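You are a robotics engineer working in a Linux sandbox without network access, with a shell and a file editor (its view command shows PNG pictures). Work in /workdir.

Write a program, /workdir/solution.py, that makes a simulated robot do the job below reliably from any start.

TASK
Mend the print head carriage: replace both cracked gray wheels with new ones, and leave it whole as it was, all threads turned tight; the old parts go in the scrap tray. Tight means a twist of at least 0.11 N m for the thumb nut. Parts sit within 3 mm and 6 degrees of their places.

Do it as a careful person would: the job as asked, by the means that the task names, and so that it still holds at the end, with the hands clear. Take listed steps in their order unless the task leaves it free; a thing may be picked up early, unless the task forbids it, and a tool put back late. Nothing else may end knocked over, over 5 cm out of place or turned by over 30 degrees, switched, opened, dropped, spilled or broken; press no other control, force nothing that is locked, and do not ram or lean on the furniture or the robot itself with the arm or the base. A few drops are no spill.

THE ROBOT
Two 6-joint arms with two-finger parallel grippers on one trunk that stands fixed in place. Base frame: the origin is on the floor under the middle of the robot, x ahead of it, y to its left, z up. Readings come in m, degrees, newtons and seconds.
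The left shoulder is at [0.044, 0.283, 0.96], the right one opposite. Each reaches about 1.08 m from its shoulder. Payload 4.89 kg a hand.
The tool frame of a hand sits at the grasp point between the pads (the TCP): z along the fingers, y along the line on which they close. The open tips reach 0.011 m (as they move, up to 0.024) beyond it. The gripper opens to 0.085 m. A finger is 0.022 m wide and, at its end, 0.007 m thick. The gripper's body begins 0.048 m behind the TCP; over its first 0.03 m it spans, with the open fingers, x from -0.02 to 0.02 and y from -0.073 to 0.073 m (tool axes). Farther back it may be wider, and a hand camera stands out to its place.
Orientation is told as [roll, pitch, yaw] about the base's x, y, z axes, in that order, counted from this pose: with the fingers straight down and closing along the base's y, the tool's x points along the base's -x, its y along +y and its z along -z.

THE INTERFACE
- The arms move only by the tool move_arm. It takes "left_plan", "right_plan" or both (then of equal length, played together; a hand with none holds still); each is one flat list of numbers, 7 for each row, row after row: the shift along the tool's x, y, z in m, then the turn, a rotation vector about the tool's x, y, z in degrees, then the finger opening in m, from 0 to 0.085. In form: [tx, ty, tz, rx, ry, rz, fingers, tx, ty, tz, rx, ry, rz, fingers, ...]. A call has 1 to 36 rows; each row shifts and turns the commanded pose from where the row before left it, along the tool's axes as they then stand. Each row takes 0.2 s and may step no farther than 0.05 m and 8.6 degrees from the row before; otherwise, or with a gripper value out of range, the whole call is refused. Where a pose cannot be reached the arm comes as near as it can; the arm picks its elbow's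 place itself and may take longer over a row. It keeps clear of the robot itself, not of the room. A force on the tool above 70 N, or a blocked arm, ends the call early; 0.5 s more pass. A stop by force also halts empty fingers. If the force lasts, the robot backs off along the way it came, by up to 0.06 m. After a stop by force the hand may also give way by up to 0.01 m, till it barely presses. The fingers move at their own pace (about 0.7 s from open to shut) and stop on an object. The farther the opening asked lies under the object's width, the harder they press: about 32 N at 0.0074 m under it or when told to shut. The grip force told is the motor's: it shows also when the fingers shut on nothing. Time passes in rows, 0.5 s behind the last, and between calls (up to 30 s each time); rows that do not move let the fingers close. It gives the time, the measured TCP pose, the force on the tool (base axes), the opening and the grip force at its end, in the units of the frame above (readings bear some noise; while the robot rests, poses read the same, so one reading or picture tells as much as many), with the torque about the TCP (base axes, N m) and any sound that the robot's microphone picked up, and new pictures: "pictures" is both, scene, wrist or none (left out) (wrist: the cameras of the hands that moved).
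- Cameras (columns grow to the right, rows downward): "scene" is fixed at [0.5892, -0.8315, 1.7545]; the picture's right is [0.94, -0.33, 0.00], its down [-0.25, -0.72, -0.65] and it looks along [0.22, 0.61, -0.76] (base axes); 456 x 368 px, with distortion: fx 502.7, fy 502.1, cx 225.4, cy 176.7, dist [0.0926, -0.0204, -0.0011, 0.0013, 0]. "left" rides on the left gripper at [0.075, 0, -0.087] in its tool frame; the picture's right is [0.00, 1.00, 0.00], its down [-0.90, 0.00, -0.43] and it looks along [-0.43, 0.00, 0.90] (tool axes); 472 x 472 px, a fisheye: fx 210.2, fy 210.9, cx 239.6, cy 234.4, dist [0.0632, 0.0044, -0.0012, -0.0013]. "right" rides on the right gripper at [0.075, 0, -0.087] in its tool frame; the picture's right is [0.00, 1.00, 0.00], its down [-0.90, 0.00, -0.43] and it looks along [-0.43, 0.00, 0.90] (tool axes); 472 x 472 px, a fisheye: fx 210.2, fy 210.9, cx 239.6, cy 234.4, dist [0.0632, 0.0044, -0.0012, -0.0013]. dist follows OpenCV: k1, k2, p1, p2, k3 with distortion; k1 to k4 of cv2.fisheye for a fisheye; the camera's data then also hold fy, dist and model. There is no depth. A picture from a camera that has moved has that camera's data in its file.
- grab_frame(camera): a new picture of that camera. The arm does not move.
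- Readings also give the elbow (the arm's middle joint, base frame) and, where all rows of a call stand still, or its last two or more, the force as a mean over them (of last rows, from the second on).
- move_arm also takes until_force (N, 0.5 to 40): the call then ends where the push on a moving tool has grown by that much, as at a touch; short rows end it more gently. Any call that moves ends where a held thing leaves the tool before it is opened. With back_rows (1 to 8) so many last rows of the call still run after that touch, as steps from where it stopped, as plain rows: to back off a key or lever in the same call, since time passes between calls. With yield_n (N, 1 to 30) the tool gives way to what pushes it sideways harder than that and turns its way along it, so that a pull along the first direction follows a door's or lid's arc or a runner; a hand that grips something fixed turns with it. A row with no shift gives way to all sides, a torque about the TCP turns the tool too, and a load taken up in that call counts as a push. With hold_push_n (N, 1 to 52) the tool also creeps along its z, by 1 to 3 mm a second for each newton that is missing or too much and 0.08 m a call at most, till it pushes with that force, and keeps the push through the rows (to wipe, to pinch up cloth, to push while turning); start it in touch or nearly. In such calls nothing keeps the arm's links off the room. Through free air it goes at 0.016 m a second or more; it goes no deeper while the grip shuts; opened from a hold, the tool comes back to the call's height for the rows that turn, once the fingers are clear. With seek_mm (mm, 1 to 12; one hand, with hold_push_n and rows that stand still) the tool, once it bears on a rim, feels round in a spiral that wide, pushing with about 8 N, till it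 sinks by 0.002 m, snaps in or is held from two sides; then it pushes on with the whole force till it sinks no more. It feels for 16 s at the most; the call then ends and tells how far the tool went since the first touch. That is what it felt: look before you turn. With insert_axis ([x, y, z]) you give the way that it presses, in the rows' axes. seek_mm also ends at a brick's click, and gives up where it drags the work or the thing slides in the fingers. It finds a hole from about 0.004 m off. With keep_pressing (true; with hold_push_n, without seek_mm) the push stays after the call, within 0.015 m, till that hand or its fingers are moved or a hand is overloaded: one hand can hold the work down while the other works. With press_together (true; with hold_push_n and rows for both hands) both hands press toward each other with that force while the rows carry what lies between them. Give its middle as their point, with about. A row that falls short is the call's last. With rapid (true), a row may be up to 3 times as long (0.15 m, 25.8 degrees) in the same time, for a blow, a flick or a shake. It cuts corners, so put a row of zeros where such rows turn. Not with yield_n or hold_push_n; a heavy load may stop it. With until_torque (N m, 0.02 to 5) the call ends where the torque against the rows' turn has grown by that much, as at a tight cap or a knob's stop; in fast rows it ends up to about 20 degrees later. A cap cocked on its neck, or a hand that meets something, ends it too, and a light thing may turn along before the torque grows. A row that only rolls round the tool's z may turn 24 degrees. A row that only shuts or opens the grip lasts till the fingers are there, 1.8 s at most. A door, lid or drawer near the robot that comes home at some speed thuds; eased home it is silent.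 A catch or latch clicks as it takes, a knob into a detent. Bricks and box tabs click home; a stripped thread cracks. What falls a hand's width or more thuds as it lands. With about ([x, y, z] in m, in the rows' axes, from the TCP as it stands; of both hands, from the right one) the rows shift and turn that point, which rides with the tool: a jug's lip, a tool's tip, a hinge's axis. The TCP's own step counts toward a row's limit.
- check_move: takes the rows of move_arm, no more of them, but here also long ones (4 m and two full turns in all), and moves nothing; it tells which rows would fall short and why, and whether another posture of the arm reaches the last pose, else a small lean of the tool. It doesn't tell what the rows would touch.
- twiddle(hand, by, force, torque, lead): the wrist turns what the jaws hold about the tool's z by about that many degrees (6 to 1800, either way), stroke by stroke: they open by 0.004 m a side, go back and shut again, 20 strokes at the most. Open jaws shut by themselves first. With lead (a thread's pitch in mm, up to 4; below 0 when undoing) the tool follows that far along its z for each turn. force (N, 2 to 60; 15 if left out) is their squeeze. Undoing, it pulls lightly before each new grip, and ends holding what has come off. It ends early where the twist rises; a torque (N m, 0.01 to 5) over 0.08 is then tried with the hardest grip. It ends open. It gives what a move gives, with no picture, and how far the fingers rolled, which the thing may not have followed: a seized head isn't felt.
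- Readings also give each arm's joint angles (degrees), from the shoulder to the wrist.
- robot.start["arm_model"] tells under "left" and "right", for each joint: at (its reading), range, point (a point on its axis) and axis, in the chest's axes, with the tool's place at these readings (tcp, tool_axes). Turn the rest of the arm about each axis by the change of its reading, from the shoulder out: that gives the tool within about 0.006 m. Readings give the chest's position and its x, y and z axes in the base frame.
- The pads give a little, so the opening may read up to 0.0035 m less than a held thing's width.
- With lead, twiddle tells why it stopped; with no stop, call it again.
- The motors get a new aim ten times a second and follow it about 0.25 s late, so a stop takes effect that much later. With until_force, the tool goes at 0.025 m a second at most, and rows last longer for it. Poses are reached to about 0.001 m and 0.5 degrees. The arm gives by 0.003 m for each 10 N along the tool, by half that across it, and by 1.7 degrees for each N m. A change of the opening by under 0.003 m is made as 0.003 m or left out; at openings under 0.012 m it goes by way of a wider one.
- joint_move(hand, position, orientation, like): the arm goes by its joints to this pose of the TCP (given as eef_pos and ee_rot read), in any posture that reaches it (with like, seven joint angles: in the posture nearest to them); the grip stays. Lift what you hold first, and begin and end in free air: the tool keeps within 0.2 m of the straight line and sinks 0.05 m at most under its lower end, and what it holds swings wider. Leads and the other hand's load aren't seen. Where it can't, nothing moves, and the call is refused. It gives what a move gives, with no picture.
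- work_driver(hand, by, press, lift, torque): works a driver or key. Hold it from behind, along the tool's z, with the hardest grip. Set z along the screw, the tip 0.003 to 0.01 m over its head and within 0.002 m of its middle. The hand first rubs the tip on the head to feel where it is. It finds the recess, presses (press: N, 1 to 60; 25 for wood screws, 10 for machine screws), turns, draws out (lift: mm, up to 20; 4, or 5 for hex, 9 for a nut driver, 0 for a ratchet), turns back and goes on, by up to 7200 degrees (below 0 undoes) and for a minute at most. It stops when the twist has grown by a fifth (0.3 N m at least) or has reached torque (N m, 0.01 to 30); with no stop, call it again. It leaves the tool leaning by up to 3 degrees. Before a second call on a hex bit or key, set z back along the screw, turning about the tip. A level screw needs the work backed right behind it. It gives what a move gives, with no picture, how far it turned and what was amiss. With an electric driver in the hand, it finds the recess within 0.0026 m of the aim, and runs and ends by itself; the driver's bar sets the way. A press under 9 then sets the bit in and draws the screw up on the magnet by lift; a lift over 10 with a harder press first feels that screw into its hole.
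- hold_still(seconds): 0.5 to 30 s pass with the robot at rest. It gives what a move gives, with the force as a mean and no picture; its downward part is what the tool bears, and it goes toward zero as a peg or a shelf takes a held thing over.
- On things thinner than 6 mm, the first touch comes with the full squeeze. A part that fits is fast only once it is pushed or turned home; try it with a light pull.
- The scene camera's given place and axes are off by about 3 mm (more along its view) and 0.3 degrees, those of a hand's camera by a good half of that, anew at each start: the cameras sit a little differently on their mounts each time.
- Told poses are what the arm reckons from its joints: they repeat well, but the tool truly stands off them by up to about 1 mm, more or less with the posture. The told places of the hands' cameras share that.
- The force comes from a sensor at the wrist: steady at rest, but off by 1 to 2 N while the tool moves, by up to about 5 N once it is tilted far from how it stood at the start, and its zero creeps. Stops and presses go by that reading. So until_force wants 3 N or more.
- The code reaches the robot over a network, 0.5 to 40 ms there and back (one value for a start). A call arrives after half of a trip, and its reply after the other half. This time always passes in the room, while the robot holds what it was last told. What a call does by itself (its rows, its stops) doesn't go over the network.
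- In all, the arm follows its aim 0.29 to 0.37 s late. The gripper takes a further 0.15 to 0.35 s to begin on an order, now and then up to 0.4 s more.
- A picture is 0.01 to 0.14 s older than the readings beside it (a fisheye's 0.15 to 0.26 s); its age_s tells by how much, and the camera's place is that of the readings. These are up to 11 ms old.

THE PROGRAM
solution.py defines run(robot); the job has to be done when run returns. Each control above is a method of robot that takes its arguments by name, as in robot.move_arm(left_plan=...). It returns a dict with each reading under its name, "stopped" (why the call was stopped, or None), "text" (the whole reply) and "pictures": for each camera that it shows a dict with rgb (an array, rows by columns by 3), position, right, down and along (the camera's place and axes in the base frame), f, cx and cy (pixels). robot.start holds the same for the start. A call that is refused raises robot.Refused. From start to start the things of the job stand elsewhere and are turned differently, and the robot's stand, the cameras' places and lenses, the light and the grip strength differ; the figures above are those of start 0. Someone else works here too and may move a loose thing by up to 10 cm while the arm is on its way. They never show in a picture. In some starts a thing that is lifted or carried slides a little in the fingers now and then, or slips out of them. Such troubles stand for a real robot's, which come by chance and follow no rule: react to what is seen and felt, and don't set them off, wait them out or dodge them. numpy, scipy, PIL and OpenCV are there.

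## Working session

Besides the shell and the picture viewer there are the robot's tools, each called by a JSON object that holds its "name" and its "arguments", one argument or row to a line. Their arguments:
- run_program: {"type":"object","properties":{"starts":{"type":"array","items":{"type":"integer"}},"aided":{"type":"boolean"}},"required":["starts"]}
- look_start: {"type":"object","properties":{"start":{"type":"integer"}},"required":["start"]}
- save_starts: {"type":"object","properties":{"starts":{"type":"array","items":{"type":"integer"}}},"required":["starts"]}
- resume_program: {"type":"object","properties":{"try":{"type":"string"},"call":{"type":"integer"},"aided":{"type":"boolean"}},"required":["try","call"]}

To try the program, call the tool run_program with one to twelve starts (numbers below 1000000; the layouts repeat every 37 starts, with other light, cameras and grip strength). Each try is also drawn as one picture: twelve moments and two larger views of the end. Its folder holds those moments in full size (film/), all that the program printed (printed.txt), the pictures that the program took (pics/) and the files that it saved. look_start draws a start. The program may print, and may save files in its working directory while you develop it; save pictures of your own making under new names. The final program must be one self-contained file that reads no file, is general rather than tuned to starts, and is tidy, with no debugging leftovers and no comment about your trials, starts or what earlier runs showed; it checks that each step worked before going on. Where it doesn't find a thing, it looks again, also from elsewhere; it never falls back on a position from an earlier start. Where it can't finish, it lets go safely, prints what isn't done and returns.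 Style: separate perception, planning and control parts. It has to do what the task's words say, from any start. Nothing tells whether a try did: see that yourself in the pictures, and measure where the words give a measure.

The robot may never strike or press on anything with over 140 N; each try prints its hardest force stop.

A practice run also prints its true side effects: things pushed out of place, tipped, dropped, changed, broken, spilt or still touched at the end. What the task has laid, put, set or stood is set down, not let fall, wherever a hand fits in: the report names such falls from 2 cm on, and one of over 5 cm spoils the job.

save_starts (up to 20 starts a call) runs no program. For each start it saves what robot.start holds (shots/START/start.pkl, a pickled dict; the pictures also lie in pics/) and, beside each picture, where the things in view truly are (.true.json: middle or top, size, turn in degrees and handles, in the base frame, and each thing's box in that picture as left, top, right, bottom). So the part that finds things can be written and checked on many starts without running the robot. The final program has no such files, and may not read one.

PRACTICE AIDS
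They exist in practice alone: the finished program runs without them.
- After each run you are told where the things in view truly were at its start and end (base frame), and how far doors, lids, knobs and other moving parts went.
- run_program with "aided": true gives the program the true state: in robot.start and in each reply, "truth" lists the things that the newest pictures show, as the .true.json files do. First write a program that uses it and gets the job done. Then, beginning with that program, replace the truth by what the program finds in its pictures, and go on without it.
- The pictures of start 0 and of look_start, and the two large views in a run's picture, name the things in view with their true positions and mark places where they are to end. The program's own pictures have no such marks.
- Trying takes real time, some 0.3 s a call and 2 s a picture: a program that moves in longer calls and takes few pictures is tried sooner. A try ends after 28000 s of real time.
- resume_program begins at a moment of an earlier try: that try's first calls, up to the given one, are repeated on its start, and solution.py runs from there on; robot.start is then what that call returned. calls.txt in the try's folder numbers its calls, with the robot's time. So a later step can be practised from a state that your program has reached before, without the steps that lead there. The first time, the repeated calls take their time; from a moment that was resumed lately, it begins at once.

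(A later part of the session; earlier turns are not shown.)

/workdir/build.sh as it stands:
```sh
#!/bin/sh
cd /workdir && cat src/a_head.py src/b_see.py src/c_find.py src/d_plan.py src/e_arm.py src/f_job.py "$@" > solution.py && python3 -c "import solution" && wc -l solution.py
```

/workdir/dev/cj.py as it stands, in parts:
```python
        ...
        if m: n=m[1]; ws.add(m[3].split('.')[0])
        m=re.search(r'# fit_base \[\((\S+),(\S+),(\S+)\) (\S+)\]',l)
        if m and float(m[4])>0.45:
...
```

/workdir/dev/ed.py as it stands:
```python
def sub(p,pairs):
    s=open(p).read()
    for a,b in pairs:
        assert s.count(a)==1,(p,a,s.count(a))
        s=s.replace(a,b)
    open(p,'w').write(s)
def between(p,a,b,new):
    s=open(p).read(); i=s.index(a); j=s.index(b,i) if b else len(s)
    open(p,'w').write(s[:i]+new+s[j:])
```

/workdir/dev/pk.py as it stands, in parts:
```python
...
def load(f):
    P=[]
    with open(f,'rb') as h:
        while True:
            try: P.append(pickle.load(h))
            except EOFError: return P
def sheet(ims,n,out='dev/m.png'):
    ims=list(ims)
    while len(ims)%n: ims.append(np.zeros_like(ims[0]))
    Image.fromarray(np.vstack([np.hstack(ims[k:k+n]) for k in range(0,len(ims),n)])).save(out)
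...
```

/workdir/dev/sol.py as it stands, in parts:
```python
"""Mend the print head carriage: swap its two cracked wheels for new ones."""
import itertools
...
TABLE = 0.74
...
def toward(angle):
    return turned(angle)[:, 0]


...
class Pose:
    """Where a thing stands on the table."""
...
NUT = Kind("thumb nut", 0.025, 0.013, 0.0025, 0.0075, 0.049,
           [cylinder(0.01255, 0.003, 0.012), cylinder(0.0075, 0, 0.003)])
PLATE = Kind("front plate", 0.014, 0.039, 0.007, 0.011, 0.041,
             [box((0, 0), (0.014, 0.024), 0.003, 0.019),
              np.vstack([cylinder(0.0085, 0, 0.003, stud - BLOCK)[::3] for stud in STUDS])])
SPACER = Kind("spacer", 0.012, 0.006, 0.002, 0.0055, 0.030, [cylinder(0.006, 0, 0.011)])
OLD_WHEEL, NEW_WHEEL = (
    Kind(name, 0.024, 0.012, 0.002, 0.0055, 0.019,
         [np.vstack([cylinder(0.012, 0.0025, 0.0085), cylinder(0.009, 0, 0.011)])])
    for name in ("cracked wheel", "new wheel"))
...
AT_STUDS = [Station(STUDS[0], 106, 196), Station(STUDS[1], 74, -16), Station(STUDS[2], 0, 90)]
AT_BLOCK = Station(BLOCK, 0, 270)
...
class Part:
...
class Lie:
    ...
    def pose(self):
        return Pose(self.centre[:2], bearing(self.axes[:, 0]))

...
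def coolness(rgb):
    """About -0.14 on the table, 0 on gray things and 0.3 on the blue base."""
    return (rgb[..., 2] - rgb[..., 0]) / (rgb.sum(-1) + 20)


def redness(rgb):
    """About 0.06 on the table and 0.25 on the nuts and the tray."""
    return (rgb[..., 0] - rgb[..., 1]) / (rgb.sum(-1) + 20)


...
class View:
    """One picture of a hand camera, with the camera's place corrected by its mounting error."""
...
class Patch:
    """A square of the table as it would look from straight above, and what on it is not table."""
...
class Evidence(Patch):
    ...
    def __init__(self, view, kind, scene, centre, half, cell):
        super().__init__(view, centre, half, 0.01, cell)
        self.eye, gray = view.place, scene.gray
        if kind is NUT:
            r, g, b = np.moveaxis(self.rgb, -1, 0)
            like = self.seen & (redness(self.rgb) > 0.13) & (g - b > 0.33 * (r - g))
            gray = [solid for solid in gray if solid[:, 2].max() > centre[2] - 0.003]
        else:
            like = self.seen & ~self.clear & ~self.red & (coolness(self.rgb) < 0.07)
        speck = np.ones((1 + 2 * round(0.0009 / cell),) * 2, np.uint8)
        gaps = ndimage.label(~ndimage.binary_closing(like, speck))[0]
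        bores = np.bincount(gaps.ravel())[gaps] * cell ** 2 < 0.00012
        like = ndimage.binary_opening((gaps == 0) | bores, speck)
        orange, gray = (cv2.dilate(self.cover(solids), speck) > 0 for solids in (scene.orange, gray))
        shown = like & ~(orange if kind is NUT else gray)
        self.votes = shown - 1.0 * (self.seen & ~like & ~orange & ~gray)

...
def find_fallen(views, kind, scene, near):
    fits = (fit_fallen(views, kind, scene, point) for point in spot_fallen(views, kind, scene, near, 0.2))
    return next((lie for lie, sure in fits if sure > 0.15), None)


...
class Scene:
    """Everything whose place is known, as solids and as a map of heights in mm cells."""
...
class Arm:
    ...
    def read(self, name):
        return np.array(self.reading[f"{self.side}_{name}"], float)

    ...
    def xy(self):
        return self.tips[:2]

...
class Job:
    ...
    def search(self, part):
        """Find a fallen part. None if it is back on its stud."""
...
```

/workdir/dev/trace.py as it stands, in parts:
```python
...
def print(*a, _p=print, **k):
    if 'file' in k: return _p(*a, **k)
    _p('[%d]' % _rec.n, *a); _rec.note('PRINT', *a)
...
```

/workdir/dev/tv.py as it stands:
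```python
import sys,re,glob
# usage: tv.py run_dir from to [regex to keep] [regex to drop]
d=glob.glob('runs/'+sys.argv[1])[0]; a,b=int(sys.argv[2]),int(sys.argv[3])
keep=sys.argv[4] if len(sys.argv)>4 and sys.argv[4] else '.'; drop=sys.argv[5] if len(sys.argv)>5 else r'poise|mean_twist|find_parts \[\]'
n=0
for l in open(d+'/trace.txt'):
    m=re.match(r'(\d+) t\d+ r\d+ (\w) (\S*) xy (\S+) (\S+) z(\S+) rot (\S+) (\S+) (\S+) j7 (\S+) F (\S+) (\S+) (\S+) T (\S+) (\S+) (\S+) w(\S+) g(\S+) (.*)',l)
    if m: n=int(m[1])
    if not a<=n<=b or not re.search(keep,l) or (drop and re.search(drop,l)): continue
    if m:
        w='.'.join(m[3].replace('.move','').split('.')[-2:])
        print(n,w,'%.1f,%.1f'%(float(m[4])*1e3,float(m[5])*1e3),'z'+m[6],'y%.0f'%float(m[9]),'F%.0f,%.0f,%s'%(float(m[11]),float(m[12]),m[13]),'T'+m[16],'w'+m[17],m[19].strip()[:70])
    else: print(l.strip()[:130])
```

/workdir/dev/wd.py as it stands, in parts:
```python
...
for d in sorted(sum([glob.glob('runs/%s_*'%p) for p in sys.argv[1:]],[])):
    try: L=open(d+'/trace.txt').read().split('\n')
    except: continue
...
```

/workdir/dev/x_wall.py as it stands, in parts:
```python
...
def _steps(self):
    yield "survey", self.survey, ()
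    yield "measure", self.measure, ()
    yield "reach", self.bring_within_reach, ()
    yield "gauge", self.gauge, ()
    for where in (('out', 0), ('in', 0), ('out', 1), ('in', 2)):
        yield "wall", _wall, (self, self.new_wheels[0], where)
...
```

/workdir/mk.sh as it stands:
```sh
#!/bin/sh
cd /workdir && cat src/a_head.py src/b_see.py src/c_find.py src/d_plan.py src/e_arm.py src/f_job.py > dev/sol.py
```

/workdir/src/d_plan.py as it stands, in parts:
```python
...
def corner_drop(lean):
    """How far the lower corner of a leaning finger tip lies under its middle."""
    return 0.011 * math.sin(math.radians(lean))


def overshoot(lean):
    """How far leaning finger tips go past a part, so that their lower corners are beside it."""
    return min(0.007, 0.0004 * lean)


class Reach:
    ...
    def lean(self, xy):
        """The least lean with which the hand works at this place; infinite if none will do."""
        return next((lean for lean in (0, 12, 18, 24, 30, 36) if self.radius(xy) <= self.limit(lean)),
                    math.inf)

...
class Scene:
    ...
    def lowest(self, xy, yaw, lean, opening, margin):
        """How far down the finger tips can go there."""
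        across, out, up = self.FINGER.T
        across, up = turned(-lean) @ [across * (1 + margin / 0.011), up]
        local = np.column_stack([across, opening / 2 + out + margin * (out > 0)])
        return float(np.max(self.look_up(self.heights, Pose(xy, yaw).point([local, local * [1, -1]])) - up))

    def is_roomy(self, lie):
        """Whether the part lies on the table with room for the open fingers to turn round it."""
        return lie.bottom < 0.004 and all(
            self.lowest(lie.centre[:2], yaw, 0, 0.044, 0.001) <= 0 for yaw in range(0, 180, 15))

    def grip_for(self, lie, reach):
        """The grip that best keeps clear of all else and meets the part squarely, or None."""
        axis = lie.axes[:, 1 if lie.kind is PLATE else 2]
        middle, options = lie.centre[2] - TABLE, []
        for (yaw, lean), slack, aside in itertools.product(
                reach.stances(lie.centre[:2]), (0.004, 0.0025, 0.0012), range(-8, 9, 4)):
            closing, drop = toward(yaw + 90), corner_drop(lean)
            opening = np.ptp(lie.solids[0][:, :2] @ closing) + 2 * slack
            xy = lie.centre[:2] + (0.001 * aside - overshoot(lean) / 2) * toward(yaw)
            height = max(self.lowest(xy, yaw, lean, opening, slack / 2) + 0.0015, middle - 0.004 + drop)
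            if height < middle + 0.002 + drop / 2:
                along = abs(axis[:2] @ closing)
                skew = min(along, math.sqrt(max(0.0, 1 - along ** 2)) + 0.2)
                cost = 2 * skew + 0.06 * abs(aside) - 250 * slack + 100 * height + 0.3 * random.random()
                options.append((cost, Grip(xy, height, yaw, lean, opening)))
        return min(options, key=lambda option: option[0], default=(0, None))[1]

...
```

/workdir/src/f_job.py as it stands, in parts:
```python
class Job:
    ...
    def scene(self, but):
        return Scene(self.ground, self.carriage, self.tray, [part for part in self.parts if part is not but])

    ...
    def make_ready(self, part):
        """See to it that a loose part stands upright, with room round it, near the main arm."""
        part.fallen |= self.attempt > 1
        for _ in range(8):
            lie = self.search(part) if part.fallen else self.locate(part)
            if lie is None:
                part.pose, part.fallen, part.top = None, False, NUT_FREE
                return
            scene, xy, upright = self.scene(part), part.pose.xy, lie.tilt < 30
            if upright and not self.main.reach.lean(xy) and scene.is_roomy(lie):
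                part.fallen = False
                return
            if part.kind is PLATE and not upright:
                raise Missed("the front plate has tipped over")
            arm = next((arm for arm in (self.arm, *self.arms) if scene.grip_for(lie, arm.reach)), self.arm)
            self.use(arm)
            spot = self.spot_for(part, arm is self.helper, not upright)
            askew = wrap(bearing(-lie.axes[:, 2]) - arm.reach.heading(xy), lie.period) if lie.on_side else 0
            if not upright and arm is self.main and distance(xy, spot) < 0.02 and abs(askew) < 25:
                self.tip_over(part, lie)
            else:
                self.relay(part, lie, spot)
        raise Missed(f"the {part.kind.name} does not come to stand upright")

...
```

```bash
cd /workdir; for s in "2 141 184" "9 107 147" "18 190 226" "6 109 171" "64 264 325"; do set -- $s; echo == $1; python dev/tv.py 026_start$1 $2 $3 'find_fallen|grip_for|pluck.touch|seize|PRINT|is_roomy'; done
```

```text
== 2
# PRINT PLACED ('in', 0) [751.5 108.5] left leans 0 0
# find_fallen Lie(new wheel 751.9,106.0 z16.0 bottom 4.0 tilt 90 axis 74) truth 751.0,108.0 z9.0 tilt 0 cpu 1
# grip_for Grip(759.5,103.4 z12.0 yaw -19 lean 0 open 20.1)
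# grip_for Grip(759.5,103.4 z12.0 yaw -19 lean 0 open 20.1)
160 pluck.touch 759.4,103.9 z12.8 y-19 F0,1,2.4 T-0.01 w19.6 
161 seize.jaws 759.3,103.6 z13.7 y-19 F-0,0,3.8 T-0.02 w0.0 
# PRINT Trying again: the fingers missed the new wheel
# find_fallen Lie(new wheel 753.6,110.4 z16.0 bottom 4.0 tilt 90 axis -10) truth 753.0,112.0 z9.0 tilt 0 cpu 1
# grip_for Grip(760.6,106.6 z12.0 yaw -29 lean 0 open 32.6)
# grip_for Grip(760.6,106.6 z12.0 yaw -29 lean 0 open 32.6)
182 pluck.touch 760.4,106.8 z10.4 y-29 F-1,0,-0.2 T-0.01 w32.3 
183 seize.jaws 760.8,106.5 z13.9 y-29 F-1,0,3.7 T-0.02 w0.0 
# PRINT Trying again: the fingers missed the new wheel
== 9
# PRINT PLACED ('in', 0) [766.9 -79.8] left leans 0 0
# find_fallen Lie(new wheel 782.6,-68.9 z16.0 bottom 4.0 tilt 90 axis 154) truth 784.0,-67.0 z9.0 tilt 0 cpu 1
# grip_for Grip(786.1,-70.9 z12.0 yaw -30 lean 0 open 32.4)
# grip_for Grip(786.1,-70.9 z12.0 yaw -30 lean 0 open 32.4)
126 pluck.touch 786.7,-70.7 z12.1 y-30 F0,0,0.1 T0.03 w32.4 
127 seize.jaws 786.8,-71.1 z14.1 y-30 F-0,0,2.1 T0.00 w0.0 
# PRINT Trying again: the fingers missed the new wheel
# find_fallen Lie(new wheel 782.3,-69.8 z16.0 bottom 4.0 tilt 90 axis 153) truth 784.0,-68.0 z9.0 tilt 0 cpu 1
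# grip_for Grip(785.8,-71.8 z12.0 yaw -30 lean 0 open 32.3)
# grip_for Grip(785.8,-71.8 z12.0 yaw -30 lean 0 open 32.3)
145 pluck.touch 785.8,-71.8 z11.8 y-30 F1,0,0.7 T0.01 w32.8 
146 seize.jaws 785.9,-72.2 z13.8 y-30 F-0,1,3.0 T0.01 w0.0 
# PRINT Trying again: the fingers missed the new wheel
== 18
# PRINT PLACED ('in', 0) [868.1 -94.4] right leans 18 0
# find_fallen Lie(new wheel 868.5,-69.3 z14.1 bottom 4.0 tilt 41 axis -0) truth 868.0,-71.0 z9.0 tilt 180 cpu 1
# grip_for Grip(871.0,-69.4 z14.7 yaw -183 lean 13 open 32.1)
# is_roomy False
# grip_for Grip(871.0,-69.4 z14.7 yaw -183 lean 13 open 32.1)
205 pluck.touch 871.1,-69.6 z15.8 y177 F-0,0,1.3 T0.00 w32.8 
206 seize.jaws 871.2,-69.5 z16.5 y177 F-0,0,2.2 T0.01 w0.0 
# PRINT Trying again: the fingers missed the new wheel
# find_fallen Lie(new wheel 870.2,-71.1 z16.0 bottom 4.0 tilt 90 axis 57) truth 869.0,-72.0 z9.0 tilt 180 cpu 1
# grip_for Grip(875.6,-74.6 z14.5 yaw 147 lean 12 open 19.1)
# is_roomy False
# grip_for Grip(879.0,-76.8 z14.5 yaw 147 lean 12 open 19.1)
224 pluck.touch 879.0,-76.6 z16.1 y147 F-0,-0,2.8 T0.01 w18.8 
225 seize.jaws 878.8,-76.6 z16.2 y147 F-1,-0,3.7 T0.04 w0.0 
# PRINT Trying again: the fingers missed the new wheel
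== 6
# PRINT PLACED ('out', 0) [ 882.5 -134.1] right leans 24 0
# find_fallen Lie(new wheel 884.0,-131.9 z5.5 bottom 0.0 tilt 0 axis 0) truth 884.0,-134.0 z5.0 tilt 0 cpu 1
# grip_for Grip(879.5,-131.5 z7.1 yaw -186 lean 26 open 32.0)
# is_roomy False
# grip_for Grip(879.5,-131.5 z7.1 yaw -186 lean 26 open 32.0)
130 pluck.touch 881.4,-132.0 z6.8 y174 F-1,0,-0.9 T0.02 w31.9 
131 seize.jaws 881.7,-132.5 z10.9 y174 F-1,0,2.7 T0.02 w0.0 
# PRINT Trying again: the fingers missed the new wheel
# find_fallen Lie(new wheel 888.8,-132.7 z5.5 bottom 0.0 tilt 0 axis 0) truth 889.0,-134.0 z5.0 tilt 0 cpu 1
# grip_for Grip(884.3,-133.0 z6.9 yaw -176 lean 28 open 26.4)
# is_roomy False
# grip_for Grip(884.3,-133.0 z6.9 yaw -176 lean 28 open 26.4)
153 pluck.touch 885.5,-132.4 z8.4 y-176 F-0,-0,-0.8 T0.04 w26.7 
154 seize.jaws 885.4,-132.8 z11.2 y-176 F-1,-0,1.9 T0.05 w0.0 
# PRINT Trying again: the fingers missed the new wheel
# find_fallen Lie(new wheel 891.4,-130.6 z7.0 bottom 1.5 tilt 0 axis 0) truth 892.0,-133.0 z5.0 tilt 0 cpu 1
# grip_for Grip(899.4,-138.9 z11.1 yaw 134 lean 26 open 32.0)
# is_roomy False
# grip_for Grip(899.4,-138.9 z11.1 yaw 134 lean 26 open 32.0)
169 pluck.touch 900.0,-139.4 z25.0 y134 F-1,0,0.6 T0.06 w31.9 stopped in row 26 (left hand): TOUCH
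170 pluck.touch 899.9,-139.4 z24.9 y134 F-0,0,0.8 T0.05 w31.9 stopped in row 3 (left hand): TOUCH
# PRINT Trying again: something is in the way of the new wheel
== 64
# PRINT PLACED ('in', 2) [ 942.9 -125.9] right leans 36 12
# find_fallen Lie(new wheel 953.3,-128.2 z16.0 bottom 4.0 tilt 90 axis 107) truth 954.0,-128.0 z9.0 tilt 180 cpu 1
# grip_for Grip(955.9,-121.2 z18.8 yaw -110 lean 24 open 25.2)
# is_roomy False
# grip_for Grip(955.9,-121.2 z18.8 yaw -110 lean 24 open 25.2)
277 pluck.touch 955.9,-121.0 z18.1 y-110 F-0,-1,0.7 T-0.04 w24.8 
278 seize.jaws 955.8,-121.4 z19.3 y-110 F-1,-0,2.1 T-0.05 w0.0 
# PRINT Trying again: the fingers missed the new wheel
# find_fallen Lie(new wheel 953.6,-127.7 z16.0 bottom 4.0 tilt 90 axis 110) truth 954.0,-128.0 z9.0 tilt 180 cpu 1
# grip_for Grip(956.2,-120.7 z18.8 yaw -110 lean 24 open 24.6)
# is_roomy False
# grip_for Grip(956.2,-120.7 z18.8 yaw -110 lean 24 open 24.6)
293 pluck.touch 956.1,-120.8 z18.6 y-110 F-0,-0,0.3 T-0.03 w24.8 
294 seize.jaws 956.1,-120.5 z19.3 y-110 F-0,-0,1.4 T-0.06 w0.0 
# PRINT Trying again: the fingers missed the new wheel
# find_fallen Lie(new wheel 949.9,-125.2 z13.7 bottom 4.0 tilt 35 axis 12) truth 950.0,-125.0 z9.0 tilt 180 cpu 1
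# grip_for Grip(951.1,-121.9 z17.3 yaw -110 lean 24 open 26.3)
# is_roomy False
# grip_for Grip(953.7,-118.7 z15.8 yaw -120 lean 19 open 26.6)
312 pluck.touch 953.6,-118.5 z16.8 y-120 F-0,-0,-0.4 T-0.03 w26.4 
313 seize.jaws 953.6,-118.6 z18.4 y-120 F-1,0,2.2 T-0.03 w0.0 
# PRINT Trying again: the fingers missed the new wheel
# find_fallen Lie(new wheel 954.1,-125.6 z13.6 bottom 4.0 tilt 34 axis 10) truth 954.0,-126.0 z9.0 tilt 180 cpu 1
# grip_for None
# grip_for None
# grip_for None
# is_roomy False
# grip_for None
# PRINT Trying again: the fingers cannot get at the new wheel
```

```bash
cd /workdir; ls runs/026_start2 runs/026_start2/pics | head -40; ls dev
```

```text
runs/026_start2:
calls.txt
film
film.png
pics
pics.pks
printed.txt
solution.py
trace.txt

runs/026_start2/pics:
000_left.json
000_left.png
000_right.json
000_right.png
000_scene.json
000_scene.png
004_right.json
004_right.png
006_right.json
006_right.png
010_left.json
010_left.png
013_left.json
013_left.png
015_left.json
015_left.png
018_left.json
018_left.png
020_left.json
020_left.png
023_left.json
023_left.png
025_left.json
025_left.png
027_left.json
027_left.png
030_left.json
030_left.png
032_left.json
a1.py
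a2.py
a3.py
cam.py
cj.py
ctl1.py
dr.py
e1.py
e2.py
e3.py
e4.py
e5.py
e6.py
e7.py
e8.py
ed.py
f1.py
f2.py
f3.py
fit.py
g1.py
g2.py
g3.py
g4.py
g5.py
g6.py
ins.py
lay.py
lib0.py
lies.pk
m.png
m0.png
m1.png
off.py
p41.py
pk.py
show.py
sol.py
sp.py
src_v1
src_v2
src_v3
src_v4
surv
surveyonly.py
sy.py
t1.py
t2.py
t3.py
t4.py
t5.py
t6.py
t7.py
t8.py
t9.py
trace.py
tv.py
wb.py
wd.py
wr.py
x_drop.py
x_grip.py
x_one.py
x_tip.py
x_top.py
x_wall.py
z.png
```

```bash
cd /workdir; cat dev/pk.py; sed -n 1,60p dev/g3.py; ls runs/026_start2/pics | grep png | sed -n 14,40p | tr '\n' ' '; ls runs/026_start9/pics | grep png | sed -n 14,40p | tr '\n' ' '
```

```text
import pickle,sys,numpy as np,cv2
from PIL import Image
def load(f):
    P=[]
    with open(f,'rb') as h:
        while True:
            try: P.append(pickle.load(h))
            except EOFError: return P
def sheet(ims,n,out='dev/m.png'):
    ims=list(ims)
    while len(ims)%n: ims.append(np.zeros_like(ims[0]))
    Image.fromarray(np.vstack([np.hstack(ims[k:k+n]) for k in range(0,len(ims),n)])).save(out)
def crop(p,box=(160,150,320,310),sc=2):
    im=cv2.resize(p['pic']['rgb'][box[1]:box[3],box[0]:box[2]],None,fx=sc,fy=sc,interpolation=cv2.INTER_CUBIC)
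    cv2.putText(im,f"{p['call']} {p['tag']}",(3,14),0,0.45,(255,255,0),1); return im
import sys; sys.path.insert(0,'dev')
from pk import *
from sol import *
P=load('runs/020_start6/pics.pks')
ps=[p for p in P if 337<p['call']<=346 and 'look_round' in p['tag']][:4]+[p for p in P if 305<p['call']<=322 and 'look_round' in p['tag']][:2]
rows=[[],[],[]]
for k,p in enumerate(ps):
    v=View(p['pic'],p['mount'],p['w']); c=(0.855,0.379) if k<4 else (0.926,0.265)
    pa=Patch(v,c,0.05,0.007,0.001)
    wood=(is_wood(pa.rgb)&pa.seen).astype(np.float32)[...,None]
    table=(cv2.blur(pa.rgb*wood,(70,70))+0.01*WOOD)/(cv2.blur(wood,(70,70))[...,None]+0.01)
    d=coolness(pa.rgb)-coolness(table)
    R=lambda a:cv2.resize(np.ascontiguousarray(a[25:76,25:76][::-1,::-1]).astype(np.uint8),(204,204),interpolation=0)
    rows[0].append(R(np.clip(pa.rgb,0,255))); rows[1].append(R(np.dstack([np.clip(128+d*1000,0,255)]*3))); rows[2].append(R(np.dstack([pa.gray*255,pa.red*255,pa.blue*255])))
    print(p['call'],'table coolness %.3f'%coolness(table[50,50]),'d',np.round(np.percentile(d[46:55,46:55],[10,50,90]),3),'bg',np.round(np.percentile(d[pa.seen],[1,50,97]),3),[np.round(q.xy,3) for q in find_parts(v,SPACER,np.array(c),0.03)])
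sheet(sum(rows,[]),6)
030_left.png 032_left.png 046_left.png 064_left.png 083_left.png 096_left.png 109_left.png 118_left.png 120_left.png 122_left.png 124_left.png 145_left.png 147_left.png 149_left.png 152_left.png 154_left.png 166_left.png 172_left.png 175_left.png 177_left.png 179_left.png 197_left.png 199_left.png 201_left.png 203_left.png 222_left.png 224_left.png 030_left.png 032_left.png 050_left.png 068_left.png 083_left.png 100_left.png 109_left.png 111_left.png 114_left.png 126_left.png 133_left.png 135_left.png 138_left.png 140_left.png 158_left.png 160_left.png 163_left.png 165_left.png 180_left.png 182_left.png 184_left.png 186_left.png 204_left.png 206_left.png 208_left.png 211_left.png 228_left.png 
```

```bash
cd /workdir; cat > dev/h1.py <<'EOF'
import sys; sys.path.insert(0,'dev')
from pk import *
from sol import *
rows=[]
for run,lo,hi,c in (('026_start2',141,156,(0.751,0.108)),('026_start9',107,120,(0.784,-0.067))):
    P=load(f'runs/{run}/pics.pks')
    ps=[p for p in P if lo<p['call']<=hi and 'look_round' in p['tag']][:4]
    a,b=[],[]
    for p in ps:
        v=View(p['pic'],p['mount'],p['w'])
        pa=Patch(v,c,0.04,0.01,0.0006)
        R=lambda a:cv2.resize(np.ascontiguousarray(a[::-1,::-1]).astype(np.uint8),(240,240),interpolation=0)
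        like=pa.seen&~pa.clear&~pa.red&(coolness(pa.rgb)<0.07)
        a.append(R(np.clip(pa.rgb*1.2,0,255))); b.append(R(np.dstack([like*255,pa.red*255,pa.seen*80])))
    rows+=a+b
sheet(rows,4)
EOF
python dev/h1.py
```

```text
(no output)
```

View /workdir/dev/m.png

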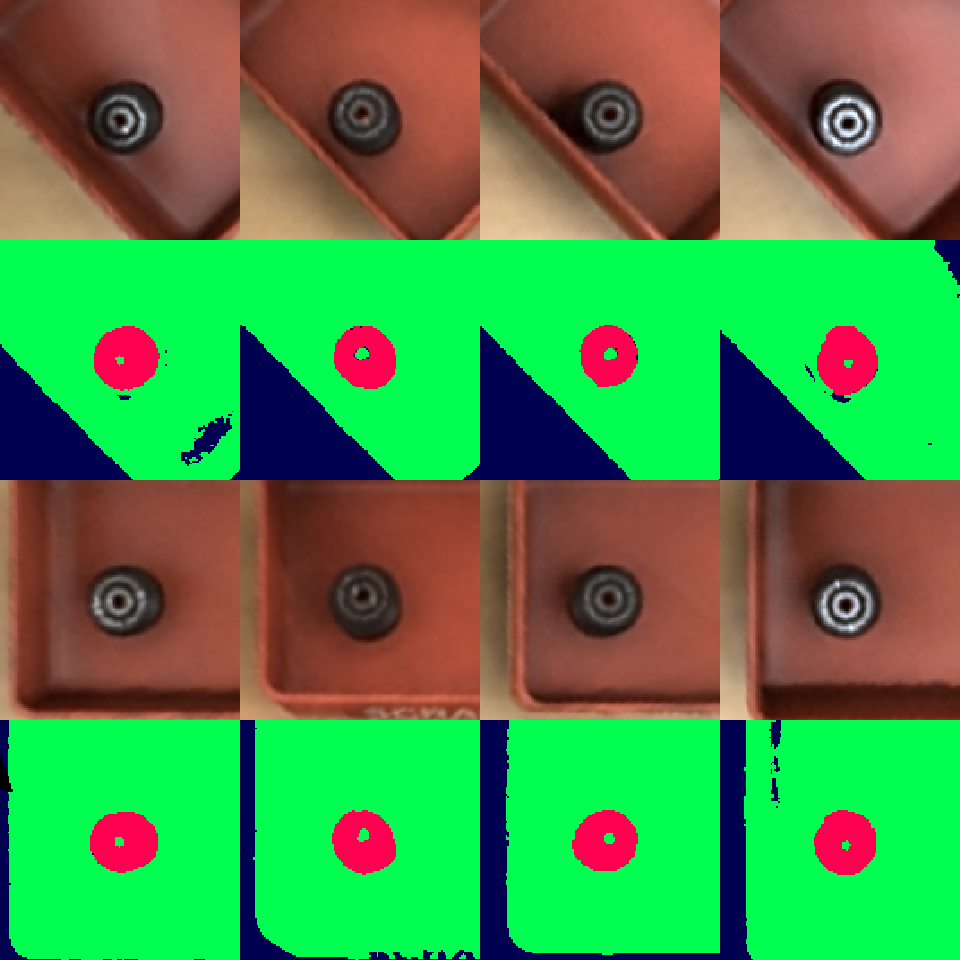

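```bash
cd /workdir; cat > dev/p42.py <<'EOF'
import sys; sys.path.insert(0,'dev')
from ed import *
sub('src/c_find.py', [
('''            like = self.seen & ~self.clear & ~self.red & (coolness(self.rgb) < 0.07)
''', '''            red = self.red & ((redness(self.rgb) > 0.18) | (self.brightness > 0.45))  # not a dark rim
            like = self.seen & ~self.clear & ~red & (coolness(self.rgb) < 0.07)
''')])
EOF
python dev/p42.py; ./mk.sh; cat > dev/h2.py <<'EOF'
import sys,re,glob; sys.path.insert(0,'dev')
from pk import *
from sol import *
class G:
    def bears(s,xy): return np.ones(xy.shape[:-1],bool)
for d in sorted(glob.glob('runs/026_start*')):
    P=load(d+'/pics.pks'); tr=open(d+'/trace.txt').read()
    def first(name):
        return [t for p in P for t in p['truth'] if t['name']==name]
    car=[t for p in P if p['call']>60 for t in p['truth'] if t['name']=='print head carriage'][0]
    cal=re.findall(r'fit_base \[\((\S+),(\S+),(\S+)\)',tr)[-1]; car=Pose(np.array([float(cal[0]),float(cal[1])]),float(cal[2]))
    ft=re.findall(r'find_tray \[\((\S+),(\S+),(\S+)\)',tr)[-1]; tray=Pose(np.array([float(ft[0]),float(ft[1])]),float(ft[2]))
    parts=[Part(NUT,s) for s in AT_STUDS]+[Part(PLATE,AT_BLOCK)]+[Part(k,s) for k in (SPACER,OLD_WHEEL) for s in AT_STUDS[:2]]
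    sc=Scene(G(),car,tray,parts)
    ps=[p for p in P if 'look_round' in p['tag']]
    old=re.findall(r'find_fallen (.*)',tr)
    for k in range(len(ps)//4):
        q=ps[4*k:4*k+4]; views=[View(p['pic'],p['mount'],p['w']) for p in q]
        near=np.array(q[0]['pos'][:2])
        m=re.search(r'truth (\S+),(\S+) z(\S+) tilt (\S+)',old[k])
        if m: near=np.array([float(m[1]),float(m[2])])/1e3
        l=find_fallen(views,NEW_WHEEL,sc,near)
        print(d[5:],q[0]['call'],'new',None if l is None else '%.1f,%.1f z%.1f tilt %.0f'%(*(l.centre[:2]*1e3),(l.centre[2]-TABLE)*1e3,l.tilt),'| old',re.sub(r'Lie\(new wheel |bottom \S+ | axis \S+| cpu.*','',old[k]))
EOF
python dev/h2.py
```

```text
026_start18 108 new 829.0,-90.9 z12.0 tilt 90 | old 829.1,-91.0 z12.0 tilt 90 truth 827.0,-93.0 z12.0 tilt 90
026_start18 138 new 842.8,33.9 z12.0 tilt 90 | old 843.2,34.1 z12.0 tilt 90 truth 841.0,33.0 z12.0 tilt 90
026_start18 155 new 839.3,36.3 z5.5 tilt 0 | old 838.8,36.9 z5.5 tilt 0 no truth
026_start18 194 new 868.4,-69.3 z13.6 tilt 34 | old 868.5,-69.3 z14.1 tilt 41 truth 868.0,-71.0 z9.0 tilt 180
026_start18 210 new 869.7,-70.8 z13.0 tilt 27 | old 870.2,-71.1 z16.0 tilt 90 truth 869.0,-72.0 z9.0 tilt 180
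026_start18 229 new 874.3,-66.7 z9.5 tilt 0 | old 873.0,-66.2 z14.0 tilt 40 truth 873.0,-68.0 z9.0 tilt 180
026_start18 249 new 877.8,-63.9 z9.5 tilt 0 | old 876.1,-64.1 z14.0 tilt 40 truth 875.0,-66.0 z9.0 tilt 180
026_start18 271 new 879.7,-63.2 z9.5 tilt 0 | old 878.3,-63.0 z14.2 tilt 41 truth 878.0,-65.0 z9.0 tilt 180
026_start18 287 new 881.8,-63.0 z9.5 tilt 0 | old 880.2,-62.4 z14.1 tilt 41 truth 880.0,-64.0 z9.0 tilt 180
026_start2 96 new 739.2,141.2 z5.5 tilt 0 | old 739.2,141.1 z5.5 tilt 0 truth 738.0,143.0 z5.0 tilt 0
026_start2 119 new 712.4,163.3 z5.5 tilt 0 | old 712.5,163.0 z5.5 tilt 0 truth 712.0,164.0 z5.0 tilt 0
026_start2 143 new 751.5,106.4 z14.1 tilt 41 | old 751.9,106.0 z16.0 tilt 90 truth 751.0,108.0 z9.0 tilt 0
026_start2 165 new 753.6,110.5 z14.8 tilt 47 | old 753.6,110.4 z16.0 tilt 90 truth 753.0,112.0 z9.0 tilt 0
026_start2 188 new 752.8,110.8 z9.5 tilt 0 | old 753.1,109.4 z16.0 tilt 90 truth 753.0,111.0 z9.0 tilt 0
026_start2 210 new 753.4,111.5 z9.5 tilt 0 | old 752.8,109.8 z16.0 tilt 90 truth 753.0,112.0 z9.0 tilt 0
026_start2 232 new 753.0,110.7 z9.5 tilt 0 | old 753.4,109.4 z16.0 tilt 90 truth 753.0,111.0 z9.0 tilt 0
026_start2 249 new 753.4,110.2 z9.5 tilt 0 | old 753.6,109.0 z16.0 tilt 90 truth 753.0,111.0 z9.0 tilt 0
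026_start23 120 new 882.5,-153.2 z5.5 tilt 0 | old 882.4,-152.9 z5.5 tilt 0 truth 882.0,-153.0 z5.0 tilt 0
026_start23 145 new 778.7,0.9 z5.5 tilt 0 | old 778.6,1.0 z5.5 tilt 0 truth 780.0,1.0 z5.0 tilt 0
026_start23 182 new 915.9,-142.4 z9.5 tilt 0 | old 915.7,-142.1 z9.5 tilt 0 truth 916.0,-141.0 z9.0 tilt 0
026_start23 214 new 773.2,-0.8 z5.5 tilt 0 | old 772.8,-0.6 z5.5 tilt 0 truth 774.0,-1.0 z5.0 tilt 0
026_start23 254 new None | old None truth 958.0,-70.0 z5.0 tilt 0
026_start23 267 new 959.0,-71.9 z5.5 tilt 0 | old 958.8,-71.1 z5.5 tilt 0 truth 958.0,-70.0 z5.0 tilt 0
026_start23 292 new 767.8,-7.5 z5.5 tilt 0 | old 767.9,-7.3 z5.5 tilt 0 truth 769.0,-7.0 z5.0 tilt 0
026_start23 331 new 961.7,-182.5 z9.5 tilt 0 | old 959.7,-182.0 z16.0 tilt 90 truth 960.0,-181.0 z9.0 tilt 0
026_start23 339 new 961.0,-182.0 z14.1 tilt 41 | old 959.5,-182.1 z16.0 tilt 90 truth 960.0,-181.0 z9.0 tilt 0
026_start23 347 new 961.0,-182.0 z14.0 tilt 40 | old 959.7,-182.2 z16.0 tilt 90 truth 960.0,-181.0 z9.0 tilt 0
026_start23 355 new 960.6,-182.3 z13.9 tilt 39 | old 959.4,-182.2 z16.0 tilt 90 truth 960.0,-181.0 z9.0 tilt 0
026_start23 363 new 960.4,-182.2 z13.9 tilt 39 | old 959.7,-182.2 z16.0 tilt 90 truth 960.0,-181.0 z9.0 tilt 0
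026_start23 371 new 960.7,-182.1 z14.1 tilt 41 | old 960.0,-182.2 z16.0 tilt 90 truth 960.0,-181.0 z9.0 tilt 0
026_start6 113 new 883.9,-131.8 z5.5 tilt 0 | old 884.0,-131.9 z5.5 tilt 0 truth 884.0,-134.0 z5.0 tilt 0
026_start6 136 new 888.8,-132.7 z5.5 tilt 0 | old 888.8,-132.7 z5.5 tilt 0 truth 889.0,-134.0 z5.0 tilt 0
026_start6 158 new 892.0,-130.4 z7.0 tilt 0 | old 891.4,-130.6 z7.0 tilt 0 truth 892.0,-133.0 z5.0 tilt 0
026_start6 174 new 891.7,-130.3 z7.0 tilt 0 | old 891.7,-130.7 z7.0 tilt 0 truth 892.0,-133.0 z5.0 tilt 0
026_start6 196 new 891.5,-130.3 z7.0 tilt 0 | old 891.6,-130.6 z7.0 tilt 0 truth 892.0,-133.0 z5.0 tilt 0
026_start6 215 new 891.9,-130.5 z7.0 tilt 0 | old 891.6,-130.7 z7.0 tilt 0 truth 892.0,-133.0 z5.0 tilt 0
026_start64 124 new 858.6,-98.3 z5.5 tilt 0 | old 858.4,-98.3 z5.5 tilt 0 truth 857.0,-100.0 z5.0 tilt 180
026_start64 143 new 871.9,155.2 z5.5 tilt 0 | old 872.1,155.3 z5.5 tilt 0 no truth
026_start64 161 new 782.6,204.4 z5.5 tilt 0 | old 782.4,204.3 z5.5 tilt 0 truth 782.0,203.0 z5.0 tilt 0
026_start64 204 new 949.2,-7.3 z5.5 tilt 0 | old 949.2,-7.1 z5.5 tilt 0 truth 948.0,-8.0 z5.0 tilt 0
026_start64 227 new 887.8,152.5 z5.5 tilt 0 | old 887.9,152.6 z5.5 tilt 0 truth 887.0,152.0 z5.0 tilt 0
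026_start64 266 new 953.4,-128.2 z13.9 tilt 38 | old 953.3,-128.2 z16.0 tilt 90 truth 954.0,-128.0 z9.0 tilt 180
026_start64 282 new 953.8,-127.5 z13.7 tilt 36 | old 953.6,-127.7 z16.0 tilt 90 truth 954.0,-128.0 z9.0 tilt 180
026_start64 298 new 950.7,-125.7 z12.4 tilt 21 | old 949.9,-125.2 z13.7 tilt 35 truth 950.0,-125.0 z9.0 tilt 180
026_start64 317 new 954.2,-126.2 z12.5 tilt 22 | old 954.1,-125.6 z13.6 tilt 34 truth 954.0,-126.0 z9.0 tilt 180
026_start64 325 new 954.2,-126.3 z12.5 tilt 22 | old 953.9,-125.7 z13.2 tilt 29 truth 954.0,-126.0 z9.0 tilt 180
026_start64 333 new 954.2,-126.2 z12.3 tilt 21 | old 954.0,-125.6 z13.6 tilt 35 truth 954.0,-126.0 z9.0 tilt 180
026_start9 109 new 782.6,-68.9 z13.8 tilt 37 | old 782.6,-68.9 z16.0 tilt 90 truth 784.0,-67.0 z9.0 tilt 0
026_start9 131 new 782.6,-69.6 z9.5 tilt 0 | old 782.3,-69.8 z16.0 tilt 90 truth 784.0,-68.0 z9.0 tilt 0
026_start9 150 new 782.1,-70.4 z9.5 tilt 0 | old 782.2,-70.2 z16.0 tilt 90 truth 784.0,-69.0 z9.0 tilt 0
026_start9 172 new 782.8,-70.8 z9.5 tilt 0 | old 782.6,-70.3 z16.0 tilt 90 truth 784.0,-69.0 z9.0 tilt 0
026_start9 194 new 781.6,-71.8 z9.5 tilt 0 | old 781.7,-71.8 z16.0 tilt 90 truth 783.0,-70.0 z9.0 tilt 0
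026_start9 213 new 781.2,-73.8 z9.5 tilt 0 | old 781.1,-73.3 z16.0 tilt 90 truth 782.0,-72.0 z9.0 tilt 0
```

```bash
cd /workdir; cat > dev/p43.py <<'EOF'
import sys; sys.path.insert(0,'dev')
from ed import *
sub('src/d_plan.py', [
('''            closing, drop = toward(yaw + 90), corner_drop(lean)
''', '''            closing, shift = toward(yaw + 90), 0.001 * aside - overshoot(lean) / 2
'''),
('''            xy = lie.centre[:2] + (0.001 * aside - overshoot(lean) / 2) * toward(yaw)
            height = max(self.lowest(xy, yaw, lean, opening, slack / 2) + 0.0015, middle - 0.004 + drop)
            if height < middle + 0.002 + drop / 2:
''', '''            xy = lie.centre[:2] + shift * toward(yaw)
            height = max(self.lowest(xy, yaw, lean, opening, slack / 2) + 0.0015, low + corner_drop(lean))
            if height + shift * math.tan(math.radians(lean)) < middle + 0.002:
'''),
('''        middle, options = lie.centre[2] - TABLE, []
''', '''        low, middle, options = lie.bottom + lie.kind.hold, lie.centre[2] - TABLE, []
'''),
])
sub('src/f_job.py', [
('''            scene, xy, upright = self.scene(part), part.pose.xy, lie.tilt < 30
            if upright and not self.main.reach.lean(xy) and scene.is_roomy(lie):
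''', '''            xy, upright, roomy = part.pose.xy, lie.tilt < 30, self.scene(part).is_roomy(lie)
            if upright and roomy and not self.main.reach.lean(xy):
'''),
('''            arm = next((arm for arm in (self.arm, *self.arms) if scene.grip_for(lie, arm.reach)), self.arm)
''', '''            arm = self.arm if roomy else min(self.arm, *self.arms, key=lambda arm: arm.reach.lean(xy))
'''),
])
EOF
python dev/p43.py; sed -i "s/for where in (('out', 0), ('in', 0), ('out', 1), ('in', 2)):/for where in (('out', 0), ('in', 0), ('out', 1), ('in', 1)):/" dev/x_wall.py; ./build.sh dev/trace.py dev/x_wall.py
```

```text
1882 solution.py
```

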